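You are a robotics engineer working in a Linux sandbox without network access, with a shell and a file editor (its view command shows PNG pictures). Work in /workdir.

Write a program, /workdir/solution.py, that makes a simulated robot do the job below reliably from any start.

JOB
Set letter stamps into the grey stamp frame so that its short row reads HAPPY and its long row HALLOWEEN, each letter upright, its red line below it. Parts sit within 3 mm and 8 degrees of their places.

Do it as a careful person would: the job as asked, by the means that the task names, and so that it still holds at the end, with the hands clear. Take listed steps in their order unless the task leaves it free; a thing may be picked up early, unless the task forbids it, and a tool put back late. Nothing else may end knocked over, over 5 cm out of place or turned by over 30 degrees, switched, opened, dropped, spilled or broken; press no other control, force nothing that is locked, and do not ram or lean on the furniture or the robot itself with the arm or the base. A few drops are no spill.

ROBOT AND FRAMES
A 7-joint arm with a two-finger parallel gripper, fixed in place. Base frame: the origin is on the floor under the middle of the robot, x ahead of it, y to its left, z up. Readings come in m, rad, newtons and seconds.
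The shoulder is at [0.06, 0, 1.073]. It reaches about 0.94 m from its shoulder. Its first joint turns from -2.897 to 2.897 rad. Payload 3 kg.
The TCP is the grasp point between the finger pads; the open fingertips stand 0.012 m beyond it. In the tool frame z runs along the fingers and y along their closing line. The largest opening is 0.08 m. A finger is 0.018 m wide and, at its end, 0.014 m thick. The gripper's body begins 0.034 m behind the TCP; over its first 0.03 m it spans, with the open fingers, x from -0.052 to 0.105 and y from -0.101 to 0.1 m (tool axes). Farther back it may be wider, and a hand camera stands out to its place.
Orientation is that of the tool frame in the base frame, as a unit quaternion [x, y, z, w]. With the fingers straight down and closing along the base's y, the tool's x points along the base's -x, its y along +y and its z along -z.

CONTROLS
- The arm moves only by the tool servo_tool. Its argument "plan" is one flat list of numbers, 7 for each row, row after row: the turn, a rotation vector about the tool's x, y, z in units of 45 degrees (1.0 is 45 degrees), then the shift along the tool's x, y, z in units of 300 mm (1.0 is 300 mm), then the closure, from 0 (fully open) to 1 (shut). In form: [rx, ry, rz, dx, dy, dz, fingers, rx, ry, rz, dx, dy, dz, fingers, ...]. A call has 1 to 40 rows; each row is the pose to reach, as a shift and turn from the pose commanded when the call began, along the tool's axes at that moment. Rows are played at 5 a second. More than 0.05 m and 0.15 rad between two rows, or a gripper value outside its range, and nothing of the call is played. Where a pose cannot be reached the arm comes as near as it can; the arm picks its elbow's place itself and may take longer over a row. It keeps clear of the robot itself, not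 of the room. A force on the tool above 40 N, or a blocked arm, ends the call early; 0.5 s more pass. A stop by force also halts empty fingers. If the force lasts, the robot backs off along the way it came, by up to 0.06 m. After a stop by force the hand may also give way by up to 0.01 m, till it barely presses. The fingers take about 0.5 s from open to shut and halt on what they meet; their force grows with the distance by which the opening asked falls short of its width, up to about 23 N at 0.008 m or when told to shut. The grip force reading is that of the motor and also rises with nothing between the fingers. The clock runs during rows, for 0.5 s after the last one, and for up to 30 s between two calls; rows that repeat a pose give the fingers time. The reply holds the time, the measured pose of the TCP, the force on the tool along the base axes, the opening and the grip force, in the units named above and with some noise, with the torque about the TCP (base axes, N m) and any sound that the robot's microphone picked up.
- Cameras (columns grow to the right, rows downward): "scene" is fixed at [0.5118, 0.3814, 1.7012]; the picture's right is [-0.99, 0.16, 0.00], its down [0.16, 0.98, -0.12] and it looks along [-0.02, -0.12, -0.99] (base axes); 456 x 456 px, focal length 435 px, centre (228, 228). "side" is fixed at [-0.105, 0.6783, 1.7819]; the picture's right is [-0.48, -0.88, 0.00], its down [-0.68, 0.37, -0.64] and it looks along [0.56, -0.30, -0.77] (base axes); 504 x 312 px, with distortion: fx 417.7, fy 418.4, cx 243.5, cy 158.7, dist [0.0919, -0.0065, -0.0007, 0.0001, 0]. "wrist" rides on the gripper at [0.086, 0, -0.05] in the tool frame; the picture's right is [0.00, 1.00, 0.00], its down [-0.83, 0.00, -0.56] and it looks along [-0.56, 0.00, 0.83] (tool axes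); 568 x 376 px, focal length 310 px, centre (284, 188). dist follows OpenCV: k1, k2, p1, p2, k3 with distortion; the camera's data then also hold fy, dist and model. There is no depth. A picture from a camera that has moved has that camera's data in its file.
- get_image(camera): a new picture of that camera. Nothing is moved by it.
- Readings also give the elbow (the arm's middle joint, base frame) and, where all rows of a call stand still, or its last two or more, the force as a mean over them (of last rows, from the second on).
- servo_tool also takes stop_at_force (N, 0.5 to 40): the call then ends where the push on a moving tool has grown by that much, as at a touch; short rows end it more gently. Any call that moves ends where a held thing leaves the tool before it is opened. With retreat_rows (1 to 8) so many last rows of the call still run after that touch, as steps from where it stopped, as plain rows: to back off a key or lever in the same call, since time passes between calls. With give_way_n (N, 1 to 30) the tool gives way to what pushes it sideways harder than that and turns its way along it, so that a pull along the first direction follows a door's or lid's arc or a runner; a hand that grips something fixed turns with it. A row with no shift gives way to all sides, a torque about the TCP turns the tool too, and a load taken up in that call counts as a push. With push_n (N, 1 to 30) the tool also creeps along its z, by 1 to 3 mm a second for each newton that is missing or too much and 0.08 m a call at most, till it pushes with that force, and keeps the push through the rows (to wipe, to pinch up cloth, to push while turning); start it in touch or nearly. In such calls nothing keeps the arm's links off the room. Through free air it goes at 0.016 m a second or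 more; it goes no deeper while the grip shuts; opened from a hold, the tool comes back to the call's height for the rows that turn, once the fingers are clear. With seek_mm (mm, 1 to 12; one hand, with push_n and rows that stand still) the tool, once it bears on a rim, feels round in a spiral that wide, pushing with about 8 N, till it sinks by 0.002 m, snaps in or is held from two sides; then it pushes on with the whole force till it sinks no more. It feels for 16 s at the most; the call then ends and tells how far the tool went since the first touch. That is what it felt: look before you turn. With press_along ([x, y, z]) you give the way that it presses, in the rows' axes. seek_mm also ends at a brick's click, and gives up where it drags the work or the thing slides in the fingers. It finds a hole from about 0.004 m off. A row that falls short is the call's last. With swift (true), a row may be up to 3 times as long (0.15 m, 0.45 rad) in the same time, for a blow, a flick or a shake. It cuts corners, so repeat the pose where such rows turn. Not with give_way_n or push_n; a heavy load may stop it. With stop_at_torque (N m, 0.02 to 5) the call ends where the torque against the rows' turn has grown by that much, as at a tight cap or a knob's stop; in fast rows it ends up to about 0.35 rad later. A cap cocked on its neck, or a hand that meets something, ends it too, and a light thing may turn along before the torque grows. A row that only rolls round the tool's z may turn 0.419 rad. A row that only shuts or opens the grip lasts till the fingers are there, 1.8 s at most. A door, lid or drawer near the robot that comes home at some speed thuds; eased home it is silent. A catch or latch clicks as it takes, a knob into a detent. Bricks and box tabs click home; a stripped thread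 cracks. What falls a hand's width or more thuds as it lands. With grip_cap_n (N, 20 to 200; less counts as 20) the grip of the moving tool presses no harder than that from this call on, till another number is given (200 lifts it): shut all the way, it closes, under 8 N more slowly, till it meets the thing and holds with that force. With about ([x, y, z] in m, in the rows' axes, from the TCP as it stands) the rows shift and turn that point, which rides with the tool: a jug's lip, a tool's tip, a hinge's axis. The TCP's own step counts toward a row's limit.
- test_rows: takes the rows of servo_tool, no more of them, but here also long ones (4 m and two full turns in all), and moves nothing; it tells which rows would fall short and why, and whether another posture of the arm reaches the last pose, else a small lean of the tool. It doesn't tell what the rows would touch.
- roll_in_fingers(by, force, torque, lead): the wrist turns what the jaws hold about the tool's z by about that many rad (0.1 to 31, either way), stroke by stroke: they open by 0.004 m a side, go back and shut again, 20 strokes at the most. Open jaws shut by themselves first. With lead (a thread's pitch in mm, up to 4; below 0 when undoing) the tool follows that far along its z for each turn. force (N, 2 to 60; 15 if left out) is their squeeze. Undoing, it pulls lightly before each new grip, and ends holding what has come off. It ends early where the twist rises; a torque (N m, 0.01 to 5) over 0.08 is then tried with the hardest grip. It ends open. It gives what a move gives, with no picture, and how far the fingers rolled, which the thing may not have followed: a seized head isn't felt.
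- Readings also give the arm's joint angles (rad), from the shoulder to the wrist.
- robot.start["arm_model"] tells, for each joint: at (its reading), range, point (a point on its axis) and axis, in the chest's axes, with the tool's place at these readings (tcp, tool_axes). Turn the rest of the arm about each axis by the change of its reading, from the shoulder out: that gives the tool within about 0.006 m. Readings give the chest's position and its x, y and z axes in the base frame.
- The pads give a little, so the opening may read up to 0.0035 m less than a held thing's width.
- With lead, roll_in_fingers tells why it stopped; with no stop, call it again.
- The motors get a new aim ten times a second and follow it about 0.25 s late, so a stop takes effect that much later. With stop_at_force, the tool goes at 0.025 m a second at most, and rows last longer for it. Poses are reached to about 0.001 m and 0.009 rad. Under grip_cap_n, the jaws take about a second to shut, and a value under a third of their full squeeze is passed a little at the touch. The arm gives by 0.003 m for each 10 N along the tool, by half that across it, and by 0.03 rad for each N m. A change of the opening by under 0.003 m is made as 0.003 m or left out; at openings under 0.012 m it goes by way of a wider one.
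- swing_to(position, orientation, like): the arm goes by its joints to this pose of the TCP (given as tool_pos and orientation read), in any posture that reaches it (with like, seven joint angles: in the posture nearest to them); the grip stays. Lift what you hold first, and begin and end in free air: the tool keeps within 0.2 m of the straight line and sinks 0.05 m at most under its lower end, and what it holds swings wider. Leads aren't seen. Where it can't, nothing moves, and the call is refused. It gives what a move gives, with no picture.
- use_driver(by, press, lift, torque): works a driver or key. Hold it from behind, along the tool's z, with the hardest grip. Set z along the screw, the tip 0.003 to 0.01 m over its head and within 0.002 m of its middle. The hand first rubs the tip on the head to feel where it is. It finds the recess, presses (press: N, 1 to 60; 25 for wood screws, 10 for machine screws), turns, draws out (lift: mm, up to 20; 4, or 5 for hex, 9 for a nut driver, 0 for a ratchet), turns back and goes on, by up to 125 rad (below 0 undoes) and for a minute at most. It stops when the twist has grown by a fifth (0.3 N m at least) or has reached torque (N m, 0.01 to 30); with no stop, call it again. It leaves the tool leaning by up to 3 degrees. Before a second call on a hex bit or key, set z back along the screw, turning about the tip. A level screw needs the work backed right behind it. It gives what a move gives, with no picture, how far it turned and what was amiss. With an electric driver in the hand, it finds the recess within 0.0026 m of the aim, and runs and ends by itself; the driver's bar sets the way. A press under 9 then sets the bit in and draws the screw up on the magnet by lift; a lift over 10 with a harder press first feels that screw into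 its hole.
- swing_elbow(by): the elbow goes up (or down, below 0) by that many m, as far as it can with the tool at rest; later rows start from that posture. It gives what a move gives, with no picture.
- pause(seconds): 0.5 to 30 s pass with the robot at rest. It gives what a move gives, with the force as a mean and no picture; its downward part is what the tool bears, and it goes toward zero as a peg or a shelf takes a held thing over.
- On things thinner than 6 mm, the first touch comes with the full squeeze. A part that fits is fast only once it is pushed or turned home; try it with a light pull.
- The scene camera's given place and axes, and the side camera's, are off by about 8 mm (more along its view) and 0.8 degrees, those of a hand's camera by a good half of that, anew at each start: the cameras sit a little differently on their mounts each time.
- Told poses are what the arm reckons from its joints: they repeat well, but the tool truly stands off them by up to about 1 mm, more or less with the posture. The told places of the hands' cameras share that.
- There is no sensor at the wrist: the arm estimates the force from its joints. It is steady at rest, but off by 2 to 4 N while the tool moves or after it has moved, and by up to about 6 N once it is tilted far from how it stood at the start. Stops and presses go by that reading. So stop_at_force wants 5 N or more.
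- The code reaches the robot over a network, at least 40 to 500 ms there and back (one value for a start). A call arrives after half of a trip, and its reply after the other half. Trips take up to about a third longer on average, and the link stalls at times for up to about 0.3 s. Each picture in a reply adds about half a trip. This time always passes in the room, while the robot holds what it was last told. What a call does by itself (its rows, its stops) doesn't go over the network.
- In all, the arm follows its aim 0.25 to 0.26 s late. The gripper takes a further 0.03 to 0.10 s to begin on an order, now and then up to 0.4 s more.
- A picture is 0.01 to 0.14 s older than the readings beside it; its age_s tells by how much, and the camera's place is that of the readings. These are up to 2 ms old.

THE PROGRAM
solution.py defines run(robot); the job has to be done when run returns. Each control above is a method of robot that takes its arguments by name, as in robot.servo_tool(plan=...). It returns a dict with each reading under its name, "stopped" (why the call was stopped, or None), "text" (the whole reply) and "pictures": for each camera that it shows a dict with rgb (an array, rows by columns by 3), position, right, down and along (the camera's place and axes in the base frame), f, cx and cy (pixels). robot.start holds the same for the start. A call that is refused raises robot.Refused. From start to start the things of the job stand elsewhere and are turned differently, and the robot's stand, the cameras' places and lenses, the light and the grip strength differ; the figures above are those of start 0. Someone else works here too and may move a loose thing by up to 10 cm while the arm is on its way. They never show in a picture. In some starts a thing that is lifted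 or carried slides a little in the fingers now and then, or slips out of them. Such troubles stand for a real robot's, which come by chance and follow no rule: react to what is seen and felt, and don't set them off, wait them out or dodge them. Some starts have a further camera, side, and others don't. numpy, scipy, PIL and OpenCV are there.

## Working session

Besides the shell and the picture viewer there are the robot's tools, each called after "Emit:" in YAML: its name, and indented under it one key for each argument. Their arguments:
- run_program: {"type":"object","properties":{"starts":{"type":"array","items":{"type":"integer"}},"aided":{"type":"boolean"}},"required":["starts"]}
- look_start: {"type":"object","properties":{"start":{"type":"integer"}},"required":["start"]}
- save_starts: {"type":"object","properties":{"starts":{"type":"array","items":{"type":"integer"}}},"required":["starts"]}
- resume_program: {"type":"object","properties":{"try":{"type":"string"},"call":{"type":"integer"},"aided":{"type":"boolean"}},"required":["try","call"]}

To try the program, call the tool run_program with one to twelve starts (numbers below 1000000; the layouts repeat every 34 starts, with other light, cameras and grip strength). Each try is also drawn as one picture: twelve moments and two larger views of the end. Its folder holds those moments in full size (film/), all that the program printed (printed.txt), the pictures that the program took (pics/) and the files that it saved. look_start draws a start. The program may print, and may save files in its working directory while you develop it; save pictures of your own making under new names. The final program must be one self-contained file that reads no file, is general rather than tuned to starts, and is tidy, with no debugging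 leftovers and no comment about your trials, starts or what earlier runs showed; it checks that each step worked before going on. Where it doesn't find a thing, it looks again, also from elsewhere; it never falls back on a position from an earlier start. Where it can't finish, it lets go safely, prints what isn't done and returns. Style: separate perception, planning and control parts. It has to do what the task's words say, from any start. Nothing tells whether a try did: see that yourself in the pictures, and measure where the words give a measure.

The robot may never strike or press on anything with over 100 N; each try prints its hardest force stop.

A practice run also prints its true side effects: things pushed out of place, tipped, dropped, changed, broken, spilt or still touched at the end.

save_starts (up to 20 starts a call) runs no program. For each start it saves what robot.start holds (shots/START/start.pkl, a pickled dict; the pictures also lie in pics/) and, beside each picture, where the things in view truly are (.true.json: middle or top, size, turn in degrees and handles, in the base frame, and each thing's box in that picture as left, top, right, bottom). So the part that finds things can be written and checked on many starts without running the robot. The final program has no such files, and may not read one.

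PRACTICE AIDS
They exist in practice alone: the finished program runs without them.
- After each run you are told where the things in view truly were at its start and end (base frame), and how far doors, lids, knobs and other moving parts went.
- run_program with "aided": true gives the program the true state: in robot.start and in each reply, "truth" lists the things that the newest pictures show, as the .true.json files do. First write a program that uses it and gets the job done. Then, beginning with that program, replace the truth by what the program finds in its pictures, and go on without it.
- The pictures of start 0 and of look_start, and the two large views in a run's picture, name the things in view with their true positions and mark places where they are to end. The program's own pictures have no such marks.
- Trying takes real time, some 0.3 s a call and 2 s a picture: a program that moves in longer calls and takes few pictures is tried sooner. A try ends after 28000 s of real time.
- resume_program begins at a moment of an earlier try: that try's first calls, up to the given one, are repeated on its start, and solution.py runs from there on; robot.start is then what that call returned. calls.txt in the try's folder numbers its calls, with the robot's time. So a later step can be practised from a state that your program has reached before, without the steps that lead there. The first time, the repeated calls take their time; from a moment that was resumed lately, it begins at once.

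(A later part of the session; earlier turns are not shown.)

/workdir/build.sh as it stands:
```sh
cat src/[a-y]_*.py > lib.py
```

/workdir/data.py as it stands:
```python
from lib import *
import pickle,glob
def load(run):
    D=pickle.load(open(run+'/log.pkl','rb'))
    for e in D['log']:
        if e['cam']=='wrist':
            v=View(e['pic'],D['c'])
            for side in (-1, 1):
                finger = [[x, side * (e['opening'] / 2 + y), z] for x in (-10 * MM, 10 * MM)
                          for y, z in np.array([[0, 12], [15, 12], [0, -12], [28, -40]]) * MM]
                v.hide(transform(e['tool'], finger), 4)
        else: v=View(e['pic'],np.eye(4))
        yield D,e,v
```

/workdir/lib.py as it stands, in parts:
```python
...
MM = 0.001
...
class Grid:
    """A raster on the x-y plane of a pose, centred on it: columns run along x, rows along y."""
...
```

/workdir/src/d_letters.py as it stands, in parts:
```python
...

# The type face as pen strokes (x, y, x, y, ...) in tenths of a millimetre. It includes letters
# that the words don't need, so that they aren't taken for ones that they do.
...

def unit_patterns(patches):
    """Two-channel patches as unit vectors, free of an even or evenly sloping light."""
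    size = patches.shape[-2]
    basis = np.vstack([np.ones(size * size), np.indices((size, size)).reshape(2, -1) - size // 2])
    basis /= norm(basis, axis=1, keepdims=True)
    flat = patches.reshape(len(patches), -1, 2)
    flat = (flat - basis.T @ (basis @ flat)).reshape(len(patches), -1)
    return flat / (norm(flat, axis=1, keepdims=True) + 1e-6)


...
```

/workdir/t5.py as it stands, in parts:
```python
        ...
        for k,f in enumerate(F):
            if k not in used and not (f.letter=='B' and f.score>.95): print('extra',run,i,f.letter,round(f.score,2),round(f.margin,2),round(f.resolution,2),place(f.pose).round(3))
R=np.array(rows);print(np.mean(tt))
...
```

View /workdir/v/a.png

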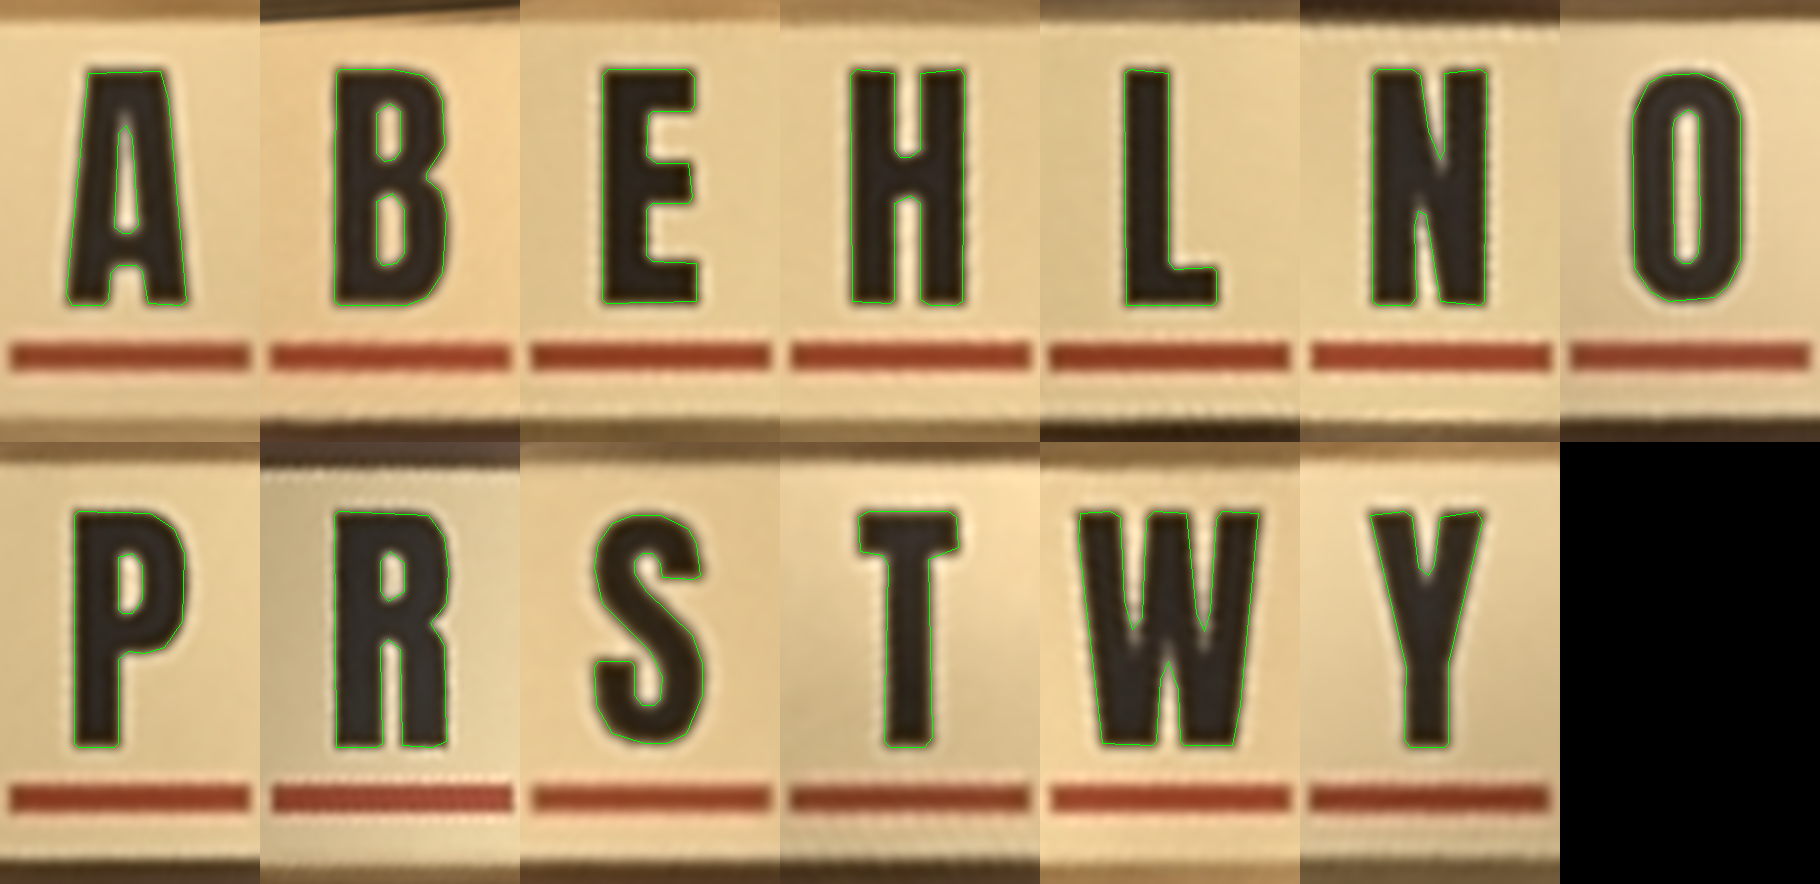

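```bash
cd /workdir; python3 - <<'E'
s=open('src/d_letters.py').read()
a=s.index('# The type face'); b=s.index('def unit_patterns')
s=s[:a]+'''# The type face as outlines (x, y, x, y, ...) in tenths of a millimetre. It includes letters
# that the words don't need, so that they aren't taken for ones that they do.
GLYPHS = {
    "A": [[-32, -42, -21, 76, 17, 76, 28, -42, 8, -42, 6, -22, -9, -22, -11, -42],
          [-7, -5, 4, -5, -2, 54]],
    "B": [[-28, -42, -28, 76, 1, 76, 16, 73, 25, 63, 27, 38, 17, 23, 26, 13, 28, -20, 20, -37,
           8, -42], [-6, 31, 5, 34, 5, 55, -6, 58], [-6, -22, 6, -19, 6, 9, -6, 13]],
    "E": [[-24, -42, -24, 76, 22, 76, 22, 55, -2, 55, -2, 29, 21, 29, 21, 9, -2, 9, -2, -21,
           23, -21, 23, -42]],
    "H": [[-30, -42, -30, 76, -8, 76, -8, 32, 5, 32, 5, 76, 27, 76, 27, -42, 5, -42, 5, 13,
           -8, 13, -8, -42]],
    "L": [[-23, -42, -23, 76, -1, 76, -1, -23, 23, -23, 23, -42]],
    "N": [[-29, -42, -29, 76, -6, 76, 7, 20, 7, 76, 28, 76, 28, -42, 6, -42, -7, 16, -7, -42]],
    "O": [[-29, -18, -29, 52, -22, 69, -10, 75, 6, 75, 19, 68, 25, 53, 25, -19, 19, -34, 6, -41,
           -10, -41, -22, -34], [-8, -16, -8, 50, -2, 56, 4, 50, 4, -16, -2, -22]],
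    "P": [[-28, -42, -28, 76, 10, 76, 22, 68, 27, 55, 27, 23, 18, 9, 7, 5, -6, 5, -6, -42],
          [-6, 25, 2, 25, 6, 32, 6, 49, 2, 55, -6, 55]],
    "R": [[-28, -42, -28, 76, 14, 76, 26, 65, 29, 47, 28, 30, 19, 20, 27, 9, 27, -42, 5, -42,
           5, 8, -5, 12, -5, -42], [-5, 31, 6, 34, 6, 53, -5, 56]],
    "S": [[-3, -41, -19, -36, -27, -21, -28, 1, -8, 1, -8, -16, -1, -22, 5, -18, 6, -7, 0, 6,
           -24, 30, -28, 48, -26, 61, -19, 71, -2, 75, 19, 68, 24, 58, 25, 42, 6, 42, 5, 51,
           -2, 56, -8, 51, -7, 42, 21, 14, 26, 0, 26, -17, 18, -36]],
    "T": [[-12, -42, -12, 54, -26, 54, -26, 76, 24, 76, 24, 54, 10, 54, 10, -42]],
    "W": [[-34, -42, -47, 76, -26, 76, -19, 2, -11, 76, 9, 76, 17, 2, 23, 76, 44, 76, 32, -42,
           6, -42, -1, 14, -8, -42]],
    "Y": [[-12, -42, -12, -1, -30, 76, -10, 76, -2, 38, 6, 76, 27, 76, 9, -1, 9, -42]],
}
RED_LINE = [[-60, -74, -60, -62, 60, -62, 60, -74]]
LETTERS = "".join(GLYPHS)
FACE_HALF = 8.5 * MM
FACE_CELL = 0.5 * MM


@lru_cache
def printed_faces():
    """Darkness and redness of each letter's face."""
    size = Grid(np.eye(4), FACE_HALF, FACE_CELL).size

    def filled(outlines):
        fine = np.zeros(np.multiply(size, 5), np.float32)
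        cv2.fillPoly(fine, [np.reshape(line, (-1, 2)) + len(fine) // 2 for line in outlines], 1)
        return cv2.resize(fine, size, interpolation=cv2.INTER_AREA)
    line = filled(RED_LINE)
    return np.array([np.dstack([0.8 * ink + 0.66 * line, 0.04 * ink + 0.48 * line])
                     for ink in map(filled, GLYPHS.values())])


'''+s[b:]
open('src/d_letters.py','w').write(s)
E
sh build.sh; sed -i "s/f.letter=='B' and/f.letter in 'BR' and/" t5.py; python3 t5.py
```

```text
miss runs/007_start12 29 letter p stamp [2.34 2.91] [148.  60.]
wrong runs/007_start22 3 letter h stamp N [ 0.74  0.98  1.05  0.    0.07  2.13 -0.93 -0.61]
wrong runs/007_start22 3 letter h stamp N [ 0.74  0.97  1.06  0.   -0.12  1.75 -3.52  0.99]
wrong runs/007_start22 6 letter h stamp N [ 0.64  0.97  1.25  0.    0.49  3.47  1.51 -0.83]
wrong runs/007_start22 6 letter h stamp N [ 0.65  0.97  1.29  0.    1.03  2.64 -3.81  0.93]
wrong runs/007_start22 7 letter h stamp N [ 0.67  0.97  1.18  0.   -0.85  4.11 -0.02 -0.58]
miss runs/007_start22 36 letter t stamp [1.47 1.43] [285. 152.]
miss runs/007_start22 39 letter t stamp [1.02 1.09] [305. 342.]
miss runs/007_start7 40 letter l stamp [1.46 1.6 ] [358. 120.]
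1.063596995977255
0 31 score [0.962 0.966 0.976] margin [1.05 1.22 3.04] 0.903 mean [-0.34  1.34 -0.75 -0.03] sd [1.12 1.65 1.61 0.56] max [2.9 4.1 5.9 1. ]
0.7 55 score [0.963 0.97  0.982] margin [1.05 1.2  3.48] 0.964 mean [-0.19  0.79 -0.69  0.19] sd [1.07 1.29 1.32 0.56] max [2.1 3.2 3.9 1.1]
0.9 65 score [0.967 0.977 0.986] margin [1.49 1.69 3.37] 1.0 mean [-0.2   0.57 -0.65  0.2 ] sd [0.91 1.13 1.53 0.55] max [2.2 2.7 5.7 1.2]
1.1 142 score [0.971 0.978 0.986] margin [1.28 1.86 4.92] 1.0 mean [ 0.03  0.87 -0.9   0.15] sd [0.69 0.74 1.01 0.47] max [2.1 2.3 4.7 1.4]
1.4 189 score [0.971 0.979 0.989] margin [1.53 2.11 6.32] 1.0 mean [ 0.22  0.97 -1.07  0.11] sd [0.55 0.68 0.98 0.49] max [2.4 2.5 4.6 1.2]
1.8 112 score [0.974 0.983 0.992] margin [2.09 2.64 6.71] 1.0 mean [ 0.27  1.03 -0.73  0.13] sd [0.55 0.56 0.53 0.47] max [2.3 2.3 2.  1.2]
```

```bash
cd /workdir; ls; ls src runs; cat build.sh; wc -l src/*.py; cat src/a_common.py src/b_view.py
```

```text
avg.pkl
build.sh
c0.npy
data.py
exlib.py
fitglyph.py
geo.py
lib.py
mont.py
pics
reach.py
runs
shots
solution.py
src
start0
survey.py
t1.py
t2.py
t3.py
t4.py
t5.py
t6.py
t7.py
v
runs:
002_start1
004_start0
005_start0
006_start22
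007_start1
007_start12
007_start22
007_start7

src:
a_common.py
b_view.py
c_plates.py
d_letters.py
h_kin.py
m_control.py
cat src/[a-y]_*.py > lib.py
  126 src/a_common.py
  164 src/b_view.py
  130 src/c_plates.py
  150 src/d_letters.py
   80 src/h_kin.py
   72 src/m_control.py
  722 total
"""Sets letter stamps into the stamp frame so that it reads HAPPY / HALLOWEEN.

Parts: shapes and geometry, perception, planning, control, and the job that ties them together.
Lengths are in metres, angles in radians, and poses are 4 x 4 matrices in the base frame.
"""
from dataclasses import dataclass, field
from functools import cached_property, lru_cache
from itertools import product

import cv2
import numpy as np
from numpy.linalg import inv, norm
from scipy import ndimage
from scipy.optimize import least_squares
from scipy.spatial.transform import Rotation

# ======================================================================================
# Shapes and geometry
# ======================================================================================

SHORT_WORD, LONG_WORD = "HAPPY", "HALLOWEEN"
TEXT = SHORT_WORD + LONG_WORD

MM = 0.001
DEG = np.pi / 180
UP = np.array([0.0, 0.0, 1.0])

# A stamp is a cube (the head) on a narrower shank. Its own frame has the origin in the middle
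# of the head, z towards the printed face and y towards the top of the letter.
HEAD = 20 * MM
SHANK_WIDTH = 14 * MM
SHANK_LENGTH = 15 * MM
FOOT = HEAD / 2 + SHANK_LENGTH
SOCKET_WIDTH = 14.8 * MM


@dataclass(frozen=True, eq=False)
class PlateShape:
    """A slab with sockets. Its own frame has the origin in the middle of its top."""
    half: np.ndarray
    height: float
    sockets: np.ndarray


def socket_row(count, pitch, y):
    return [[(i - (count - 1) / 2) * pitch, y, 0.0] for i in range(count)]


FRAME = PlateShape(np.array([135, 52]) * MM, 16 * MM,
                   np.array(socket_row(len(SHORT_WORD), 27, 28)
                            + socket_row(len(LONG_WORD), 27, -20)) * MM)
RACK = PlateShape(np.array([73, 73]) * MM, 22 * MM,
                  np.vstack([socket_row(3, 47, y) for y in (-47, 0, 47)]) * MM)


def make_pose(position=(0, 0, 0), rotation=None):
    pose = np.eye(4)
    pose[:3, 3] = position
    if rotation is not None:
        pose[:3, :3] = rotation
    return pose


def turn(axis, angle):
    """Rotation matrix about the axis 'x', 'y' or 'z'."""
    i, j = {"x": (1, 2), "y": (2, 0), "z": (0, 1)}[axis]
    matrix = np.eye(3)
    matrix[i, i] = matrix[j, j] = np.cos(angle)
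    matrix[j, i] = np.sin(angle)
    matrix[i, j] = -matrix[j, i]
    return matrix


def level_pose(position, yaw):
    return make_pose(position, turn("z", yaw))


def small_motion(vector):
    """Pose from a shift and a rotation vector."""
    return make_pose(vector[:3], cv2.Rodrigues(np.array(vector[3:6], float))[0])


def place(pose):
    return pose[:3, 3]


def yaw_of(pose):
    return np.arctan2(pose[1, 0], pose[0, 0])


def shifted(pose, shift):
    return make_pose(place(pose) + shift, pose[:3, :3])


def transform(pose, points):
    return np.asarray(points) @ pose[:3, :3].T + place(pose)


def wrap(angle, middle=0.0):
    return (angle - middle + np.pi) % (2 * np.pi) - np.pi + middle


def flat_distance(a, b):
    return norm((np.asarray(a) - b)[..., :2], axis=-1)


def box_distance(points, half):
    """Signed distance from points to a box about the origin."""
    excess = np.abs(points) - half
    return norm(np.maximum(excess, 0), axis=-1) + np.minimum(excess.max(axis=-1), 0)


@dataclass(eq=False)
class Plate:
    shape: PlateShape
    pose: np.ndarray

    @property
    def sockets(self):
        return transform(self.pose, self.shape.sockets)

    def outside(self, points):
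        """How far points are beyond the plate's outline, seen from above."""
        return box_distance(transform(inv(self.pose), points)[..., :2], self.shape.half)


# ======================================================================================
# Perception: cameras and edges
# ======================================================================================

def told_pose(picture):
    axes = np.array([picture["right"], picture["down"], picture["along"]], float).T
    left, _, right = np.linalg.svd(axes)
    return make_pose(picture["position"], left @ right)


def blurred(image, sigma):
    return cv2.GaussianBlur(image, (0, 0), sigma)


def disc(radius):
    return cv2.getStructuringElement(cv2.MORPH_ELLIPSE, (2 * int(round(radius)) + 1,) * 2)


def sample(image, pixels, interpolation=cv2.INTER_LINEAR):
    """Values of an image at an array of (column, row); zero outside it."""
    flat = np.asarray(pixels, np.float32).reshape(-1, 2)
    width = min(len(flat), 4096)
    rows = np.pad(flat, ((0, -len(flat) % width), (0, 0))).reshape(-1, width, 2)
    values = cv2.remap(image, rows, None, interpolation).reshape(-1, *image.shape[2:])
    return values[:len(flat)].reshape(np.shape(pixels)[:-1] + image.shape[2:])


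def peaks(score, floor, radius, count):
    """(row, column) of the strongest local maxima."""
    rows, columns = np.nonzero((score >= cv2.dilate(score, disc(radius))) & (score > floor))
    order = np.argsort(-score[rows, columns])[:count]
    return list(zip(rows[order], columns[order]))


class Grid:
    """A raster on the x-y plane of a pose, centred on it: columns run along x, rows along y."""

    def __init__(self, pose, half, cell):
        self.pose, self.cell = pose, cell
        self.middle = np.round(np.broadcast_to(half, 2) / cell).astype(int)
        self.size = tuple(2 * self.middle + 1)

    def point(self, row, column):
        x, y = (column - self.middle[0]) * self.cell, (row - self.middle[1]) * self.cell
        return transform(self.pose, np.stack([x, y, np.zeros_like(x)], axis=-1))

    def pixel(self, points):
        return transform(inv(self.pose), points)[..., :2] / self.cell + self.middle

    @cached_property
    def points(self):
        return self.point(*np.indices(self.size[::-1]))


class View:
    """A picture with its camera. `correction` leads from the told camera pose to the true one."""

    def __init__(self, picture, correction):
        self.rgb = np.asarray(picture["rgb"], np.float32)
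        self.told = told_pose(picture)
        self.correction = correction
        self.lens = np.array([[picture["f"], 0, picture["cx"] - 0.5],
                              [0, picture["f"], picture["cy"] - 0.5], [0, 0, 1]])
        self.clear = np.zeros(self.rgb.shape[:2], np.float32)
        self.clear[2:-2, 2:-2] = 1

    @property
    def pose(self):
        return self.told @ self.correction

    @cached_property
    def log(self):
        """Log colour, in which a shadow is a mere offset."""
        return np.log(self.rgb + 12)

    @cached_property
    def smooth(self):
        return blurred(self.rgb, 0.6)

    def project(self, points):
        rays = transform(inv(self.pose), points) @ self.lens.T
        return rays[..., :2] / np.maximum(rays[..., 2:], 1e-3)

    def at_height(self, point, z):
        """The point at height z on the line of sight through `point`."""
        eye = place(self.pose)
        return eye + (point - eye) * (z - eye[2]) / (point[2] - eye[2])

    def sees(self, points):
        return sample(self.clear, self.project(points)) > 0.99

    def hide(self, corners, margin):
        """Marks what lies behind a convex body as unseen."""
        hull = cv2.convexHull(np.round(self.project(corners)).clip(-9999, 9999).astype(np.int32))
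        cv2.fillConvexPoly(self.clear, hull, 0)
        cv2.polylines(self.clear, [hull], True, 0, 2 * margin + 1)

    def resolution(self, pose):
        """Pixels per millimetre across lines along the pose's y and x axes."""
        pixels = self.project(transform(pose, [[0, 0, 0], [MM, 0, 0], [0, MM, 0]]))
        steps = pixels[1:] - pixels[0]
        return abs(np.linalg.det(steps)) / (norm(steps, axis=1)[::-1] + 1e-9)

    def rectify(self, image, grid):
        to_camera = (inv(self.pose) @ grid.pose)[:3, [0, 1, 3]]
        to_plane = np.diag([grid.cell, grid.cell, 1.0])
        to_plane[:2, 2] = -grid.middle * grid.cell
        return cv2.warpPerspective(image, self.lens @ to_camera @ to_plane, grid.size,
                                   flags=cv2.INTER_LINEAR | cv2.WARP_INVERSE_MAP)

    def edge_pixels(self, points, directions):
        """Pixels and picture normals of points on straight edges."""
        pixels = self.project(points)
        along = self.project(points + MM * directions) - pixels
        along /= norm(along, axis=-1, keepdims=True) + 1e-9
        return pixels, along[..., ::-1] * [1, -1]


class EdgeMatch:
    """For points on a model's edges, the nearest strong edges in a view within `reach` pixels."""

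    def __init__(self, view, pose, points, directions, reach):
        pixels, normals = view.edge_pixels(transform(pose, points), directions @ pose[:3, :3].T)
        steps = np.arange(-reach - 0.75, reach + 0.76, 0.25)
        lines = pixels[:, None] + normals[:, None] * steps[:, None]
        along = normals[:, None, ::-1] * [1, -1]
        colour = sum(sample(view.smooth, lines + k * along, cv2.INTER_CUBIC)
                     for k in (-1.5, 0, 1.5)) / 3
        steps = steps[3:-3]
        level = colour.mean(axis=(1, 2))[:, None] + 12
        contrast = norm(colour[:, 6:] - colour[:, :-6], axis=2) / level
        best = np.argmax(contrast * np.exp(-0.5 * (steps / reach) ** 2), axis=1)
        strength = contrast[np.arange(len(best)), best]
        weight = np.maximum(contrast - 0.6 * strength[:, None], 0)
        weight *= np.abs(steps - steps[best, None]) < 1.6
        offset = (weight * steps).sum(axis=1) / (weight.sum(axis=1) + 1e-9)
        self.visible = sample(view.clear, lines[:, [0, -1]]).min(axis=1) > 0.99
        self.found = self.visible & (strength > 0.06)
        self.view, self.points, self.normals = view, points[self.found], normals[self.found]
        self.pixels = (pixels + normals * offset[:, None])[self.found]

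    def errors(self, pose):
        pixels = self.view.project(transform(pose, self.points))
        return ((pixels - self.pixels) * self.normals).sum(axis=1)

    def agreeing(self, pose, tolerance=0.8):
        """Which of the model's points lie on a picture edge."""
        agree = self.found.copy()
        agree[self.found] = np.abs(self.errors(pose)) < tolerance
        return agree


def softened(errors, scale):
    """Residuals whose squares add up to a Cauchy loss."""
    return np.sign(errors) * np.sqrt(np.log1p((errors / scale) ** 2))


def solve(residuals, count):
    """Least squares from zero for `count` unknowns of the order of a thousandth."""
    def in_thousandths(x):
        return residuals(x * 1e-3)
    return least_squares(in_thousandths, np.zeros(count), ftol=1e-4, max_nfev=20).x * 1e-3
```

```bash
cd /workdir; cat src/c_plates.py src/d_letters.py
```

```text
# ======================================================================================
# Perception: the frame and the racks
# ======================================================================================

def masked_correlation(image, valid, template, weight):
    """Normalised correlation over the valid pixels, lowered where much is unseen."""
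    def total(picture, kernel):
        return cv2.filter2D(picture, -1, kernel, borderType=cv2.BORDER_CONSTANT)
    weight = weight / weight.sum()
    seen = np.maximum(total(valid, weight), 1e-3)
    mean_i = total(image * valid, weight) / seen
    mean_t = total(valid, template * weight) / seen
    spread_i = total(image * image * valid, weight) / seen - mean_i ** 2
    spread_t = mean_t - mean_t ** 2
    shared = total(image * valid, template * weight) / seen - mean_i * mean_t
    score = shared / np.sqrt((np.maximum(spread_i, 0) + 2e-3) * np.maximum(spread_t, 0.05))
    return score * np.clip(seen / 0.5, 0, 1)


def plate_cue(view, shape):
    """A picture that is high on such a plate: the frame is grey, the racks reddish."""
    red, green, blue = np.moveaxis(view.log, 2, 0)
    return blue - red if shape is FRAME else (red - green) - 0.5 * (green - blue)


@lru_cache
def plate_template(shape, cell):
    points = Grid(np.eye(4), shape.half + 14 * MM, cell).points
    inside = box_distance(points[..., :2], shape.half) < 0
    to_socket = np.abs(points[:, :, None] - shape.sockets).max(axis=3).min(axis=2)
    if shape is FRAME:
        template, weight = inside & (to_socket > SOCKET_WIDTH / 2), 1 + (to_socket < HEAD / 2)
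    else:
        template, weight = inside, to_socket > 0.8 * HEAD
    return template.astype(np.float32), weight.astype(np.float32)


def search_plates(view, shape, centre, half, yaws, cell, count=1):
    """The best places for a level plate within `half` of `centre`, as (score, Plate)."""
    cue, found = plate_cue(view, shape), []
    pixels_per_cell = view.resolution(make_pose(centre)).mean() * cell / MM
    cue = blurred(cue, max(0.4 * pixels_per_cell, 0.3))
    for yaw in yaws:
        grid = Grid(level_pose(centre, yaw), shape.half + 14 * MM + half, cell)
        valid = (view.rectify(view.clear, grid) > 0.99).astype(np.float32)
        score = masked_correlation(view.rectify(cue, grid), valid, *plate_template(shape, cell))
        found += [(score[peak], Plate(shape, level_pose(grid.point(*peak), yaw)))
                  for peak in peaks(score, 0.2, 5, count)]
    best = []
    for score, plate in sorted(found, key=lambda entry: -entry[0]):
        if all(other.outside(place(plate.pose)) > shape.half.min() * 0.8 for _, other in best):
            best.append((score, plate))
    return best[:count]


def search_plate_near(view, plate, half):
    """The best (score, Plate) close to an expected plate."""
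    yaws = yaw_of(plate.pose) + np.arange(-6, 6.1, 1.5) * DEG
    found = search_plates(view, plate.shape, place(plate.pose), half, yaws, 1.5 * MM)
    return found[0] if found else (0.0, plate)


def plates_in_overview(view, shape, heights, count):
    """Plates anywhere in a wide view, with their tops at one of the heights, best first."""
    yaws = np.arange(0, 360 if shape is FRAME else 90, 10) * DEG
    rough = []
    for z in heights:
        centre = view.at_height(transform(view.pose, UP), z)
        rough += search_plates(view, shape, centre, 0.5, yaws, 6 * MM, count)
    rough.sort(key=lambda entry: -entry[0])
    fine = [search_plate_near(view, plate, 15 * MM) for _, plate in rough[:count]]
    return [plate for score, plate in sorted(fine, key=lambda entry: -entry[0]) if score > 0.6]


def rectangle_edges(centre, half, fractions_x, fractions_y):
    """Rows of (point, direction) along the sides of a level rectangle."""
    x, y = centre[:2]
    return ([[x + f * half[0], y + side * half[1], 0, 1, 0, 0]
             for side in (-1, 1) for f in fractions_x]
            + [[x + side * half[0], y + f * half[1], 0, 0, 1, 0]
               for side in (-1, 1) for f in fractions_y])


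@lru_cache
def frame_edges():
    rows = rectangle_edges((0, 0), FRAME.half, np.linspace(-0.96, 0.96, 36),
                           np.linspace(-0.9, 0.9, 16))
    for socket in FRAME.sockets:
        rows += rectangle_edges(socket, [SOCKET_WIDTH / 2] * 2, (-0.55, 0, 0.55), (-0.55, 0, 0.55))
    return np.hsplit(np.array(rows, float), 2)


def fit_frame(view, pose, slack=3 * MM):
    """Refines the frame's pose on its edges. Gives the pose and the share of edges that agree."""
    def moved(x):
        return pose @ level_pose(x[:3], x[3])
    change = np.zeros(4)
    widest = max(2.5, view.resolution(pose).max() * slack / MM)
    for reach in (widest, max(widest / 2, 2.5), 2.5):
        match = EdgeMatch(view, moved(change), *frame_edges(), reach)
        change += solve(lambda x: np.r_[softened(match.errors(moved(change + x)), reach / 5),
                                        (change + x) / [slack, slack, slack, 10 * slack]], 4)
    agree, crosswise = match.agreeing(moved(change)), frame_edges()[1][:, 1] > 0
    share = min(agree[part].sum() / max(match.visible[part].sum(), 12)
                for part in (crosswise, ~crosswise))
    return moved(change), share


def calibrate_camera(views, poses):
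    """The hand camera's correction and the frame's pose, from the frame as seen in each view."""
    matches = [EdgeMatch(view, pose, *frame_edges(), 4) for view, pose in zip(views, poses)]

    def apply(x):
        for view in views:
            view.correction = small_motion(x[:6])
        return poses[0] @ level_pose(x[6:9], x[9])

    def residuals(x, scale):
        frame = apply(x)
        errors = np.concatenate([match.errors(frame) for match in matches])
        return np.r_[softened(errors, scale) * scale, x[:6] / 0.005]
    state = np.zeros(10)
    for scale in (30, 2):
        state += solve(lambda x: residuals(state + x, scale), 10)
    for reach in (4, 2.5):
        matches = [EdgeMatch(view, apply(state), *frame_edges(), reach) for view in views]
        state += solve(lambda x: residuals(state + x, reach / 4), 10)
    return small_motion(state[:6]), apply(state)


# ======================================================================================
# Perception: the printed faces of standing stamps
# ======================================================================================

# The type face as outlines (x, y, x, y, ...) in tenths of a millimetre. It includes letters
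# that the words don't need, so that they aren't taken for ones that they do.
GLYPHS = {
    "A": [[-32, -42, -21, 76, 17, 76, 28, -42, 8, -42, 6, -22, -9, -22, -11, -42],
          [-7, -5, 4, -5, -2, 54]],
    "B": [[-28, -42, -28, 76, 1, 76, 16, 73, 25, 63, 27, 38, 17, 23, 26, 13, 28, -20, 20, -37,
           8, -42], [-6, 31, 5, 34, 5, 55, -6, 58], [-6, -22, 6, -19, 6, 9, -6, 13]],
    "E": [[-24, -42, -24, 76, 22, 76, 22, 55, -2, 55, -2, 29, 21, 29, 21, 9, -2, 9, -2, -21,
           23, -21, 23, -42]],
    "H": [[-30, -42, -30, 76, -8, 76, -8, 32, 5, 32, 5, 76, 27, 76, 27, -42, 5, -42, 5, 13,
           -8, 13, -8, -42]],
    "L": [[-23, -42, -23, 76, -1, 76, -1, -23, 23, -23, 23, -42]],
    "N": [[-29, -42, -29, 76, -6, 76, 7, 20, 7, 76, 28, 76, 28, -42, 6, -42, -7, 16, -7, -42]],
    "O": [[-29, -18, -29, 52, -22, 69, -10, 75, 6, 75, 19, 68, 25, 53, 25, -19, 19, -34, 6, -41,
           -10, -41, -22, -34], [-8, -16, -8, 50, -2, 56, 4, 50, 4, -16, -2, -22]],
    "P": [[-28, -42, -28, 76, 10, 76, 22, 68, 27, 55, 27, 23, 18, 9, 7, 5, -6, 5, -6, -42],
          [-6, 25, 2, 25, 6, 32, 6, 49, 2, 55, -6, 55]],
    "R": [[-28, -42, -28, 76, 14, 76, 26, 65, 29, 47, 28, 30, 19, 20, 27, 9, 27, -42, 5, -42,
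           5, 8, -5, 12, -5, -42], [-5, 31, 6, 34, 6, 53, -5, 56]],
    "S": [[-3, -41, -19, -36, -27, -21, -28, 1, -8, 1, -8, -16, -1, -22, 5, -18, 6, -7, 0, 6,
           -24, 30, -28, 48, -26, 61, -19, 71, -2, 75, 19, 68, 24, 58, 25, 42, 6, 42, 5, 51,
           -2, 56, -8, 51, -7, 42, 21, 14, 26, 0, 26, -17, 18, -36]],
    "T": [[-12, -42, -12, 54, -26, 54, -26, 76, 24, 76, 24, 54, 10, 54, 10, -42]],
    "W": [[-34, -42, -47, 76, -26, 76, -19, 2, -11, 76, 9, 76, 17, 2, 23, 76, 44, 76, 32, -42,
           6, -42, -1, 14, -8, -42]],
    "Y": [[-12, -42, -12, -1, -30, 76, -10, 76, -2, 38, 6, 76, 27, 76, 9, -1, 9, -42]],
}
RED_LINE = [[-60, -74, -60, -62, 60, -62, 60, -74]]
LETTERS = "".join(GLYPHS)
FACE_HALF = 8.5 * MM
FACE_CELL = 0.5 * MM


@lru_cache
def printed_faces():
    """Darkness and redness of each letter's face."""
    size = Grid(np.eye(4), FACE_HALF, FACE_CELL).size

    def filled(outlines):
        fine = np.zeros(np.multiply(size, 5), np.float32)
        cv2.fillPoly(fine, [np.reshape(line, (-1, 2)) + len(fine) // 2 for line in outlines], 1)
        return cv2.resize(fine, size, interpolation=cv2.INTER_AREA)
    line = filled(RED_LINE)
    return np.array([np.dstack([0.8 * ink + 0.66 * line, 0.04 * ink + 0.48 * line])
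                     for ink in map(filled, GLYPHS.values())])


def unit_patterns(patches):
    """Two-channel patches as unit vectors, free of an even or evenly sloping light."""
    size = patches.shape[-2]
    basis = np.vstack([np.ones(size * size), np.indices((size, size)).reshape(2, -1) - size // 2])
    basis /= norm(basis, axis=1, keepdims=True)
    flat = patches.reshape(len(patches), -1, 2)
    flat = (flat - basis.T @ (basis @ flat)).reshape(len(patches), -1)
    return flat / (norm(flat, axis=1, keepdims=True) + 1e-6)


def face_templates(resolution):
    sigma = 0.6 * MM / FACE_CELL / np.maximum(resolution, 0.3)
    return ndimage.gaussian_filter(printed_faces(), (0, sigma[1], sigma[0], 0), mode="constant")


def face_colours(view, faces, step=1):
    points = Grid(np.eye(4), FACE_HALF, FACE_CELL).points[step - 1::step, step - 1::step]
    pixels = view.project(np.array([transform(face, points) for face in faces]))
    return np.maximum(sample(view.rgb, pixels, cv2.INTER_CUBIC), 0) + 1


def darkness_and_redness(rgb):
    rgb = rgb / rgb.mean(axis=(1, 2), keepdims=True)
    return np.stack([-rgb[..., 1], 1.5 * (rgb[..., 0] - rgb[..., 1])], axis=-1)


@dataclass
class Face:
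    pose: np.ndarray    # middle of the face, at the height that its apparent size tells
    letter: str
    score: float        # correlation with that letter
    margin: float       # how much worse the next best letter fits, as a ratio of squared errors
    resolution: float


def read_face(view, pose):
    """Aligns a roughly placed face with the letter that fits it best, whatever blur and gamma."""
    def moved(x):
        sight = place(view.pose) - place(pose)
        return shifted(pose @ level_pose([x[0] * MM, x[1] * MM, 0], x[2] / 6), sight * x[3] / 12)
    templates = unit_patterns(face_templates(view.resolution(pose)))
    for probe in (0.6, 0.4, 0.25, 0.25, 0.25):
        steps = np.vstack([np.zeros(4), probe * np.eye(4), -probe * np.eye(4)])
        rgb = face_colours(view, [moved(step) for step in steps])
        rgb = np.concatenate([rgb, [rgb[0] ** 1.5, blurred(rgb[0], 0.8)]])
        patterns = unit_patterns(darkness_and_redness(rgb))
        slopes = np.vstack([(patterns[1:5] - patterns[5:9]) / (2 * probe),
                            patterns[9:] - patterns[0]]).T
        gaps = (templates - patterns[0]).T
        changes = np.linalg.solve(slopes.T @ slopes + 5e-4 * np.eye(6), slopes.T @ gaps)
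        errors = ((gaps - slopes @ changes) ** 2).sum(axis=0)
        best, second = np.argsort(errors)[:2]
        pose = moved(np.clip(changes[:, best], -2 * probe, 2 * probe))
    return Face(pose, LETTERS[best], 1 - errors[best] / 2, errors[second] / errors[best],
                view.resolution(pose).min())


def rough_face(view, spot):
    """The pose of a face round a dark spot, turned by its red line; None if there is none."""
    resolution = view.resolution(make_pose(spot))
    if resolution.min() < 0.6:
        return None

    def best_of(guesses, templates):
        stress_line = [1, 3]
        patterns = unit_patterns(darkness_and_redness(face_colours(view, guesses, 2)) * stress_line)
        scores = (patterns @ unit_patterns(templates[:, 1::2, 1::2] * stress_line).T).max(axis=1)
        return guesses[scores.argmax()], scores.max()
    pose, score = best_of([level_pose(spot, yaw) @ make_pose([0, y * MM, 0])
                           for yaw in np.arange(0, 360, 15) * DEG for y in range(-5, 4)],
                          face_templates(np.array([0.7, 0.7])).mean(axis=0, keepdims=True))
    if score < 0.45:
        return None
    pose, score = best_of([pose @ level_pose([x * MM / 2, y * MM / 2, 0], yaw * 6 * DEG)
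                           for x, y, yaw in product(range(-3, 4), range(-1, 2), range(-2, 3))],
                          face_templates(np.minimum(resolution, 1.2)))
    return pose if score > 0.6 else None


def find_faces(view, centre, half):
    """Printed faces that look up, at about the height of `centre` and within `half` of it."""
    grid = Grid(make_pose(centre), half, MM)
    green = view.rectify(view.log[..., 1], grid)
    darkness = blurred(cv2.morphologyEx(green, cv2.MORPH_BLACKHAT, disc(6)), 2.5)
    darkness *= cv2.erode(view.rectify(view.clear, grid), disc(6))
    faces = []
    for peak in peaks(darkness, 0.1, 7, 80):
        spot = grid.point(*peak)
        if any(norm(view.at_height(place(f.pose), centre[2]) - spot) < 0.6 * HEAD for f in faces):
            continue
        pose = rough_face(view, spot)
        if pose is not None:
            face = read_face(view, pose)
            corners = transform(face.pose, np.array(list(product((-7, 7), (-8, 8), [0]))) * MM)
            if face.score > 0.93 and view.sees(corners).all():
                faces.append(face)
    return faces
```

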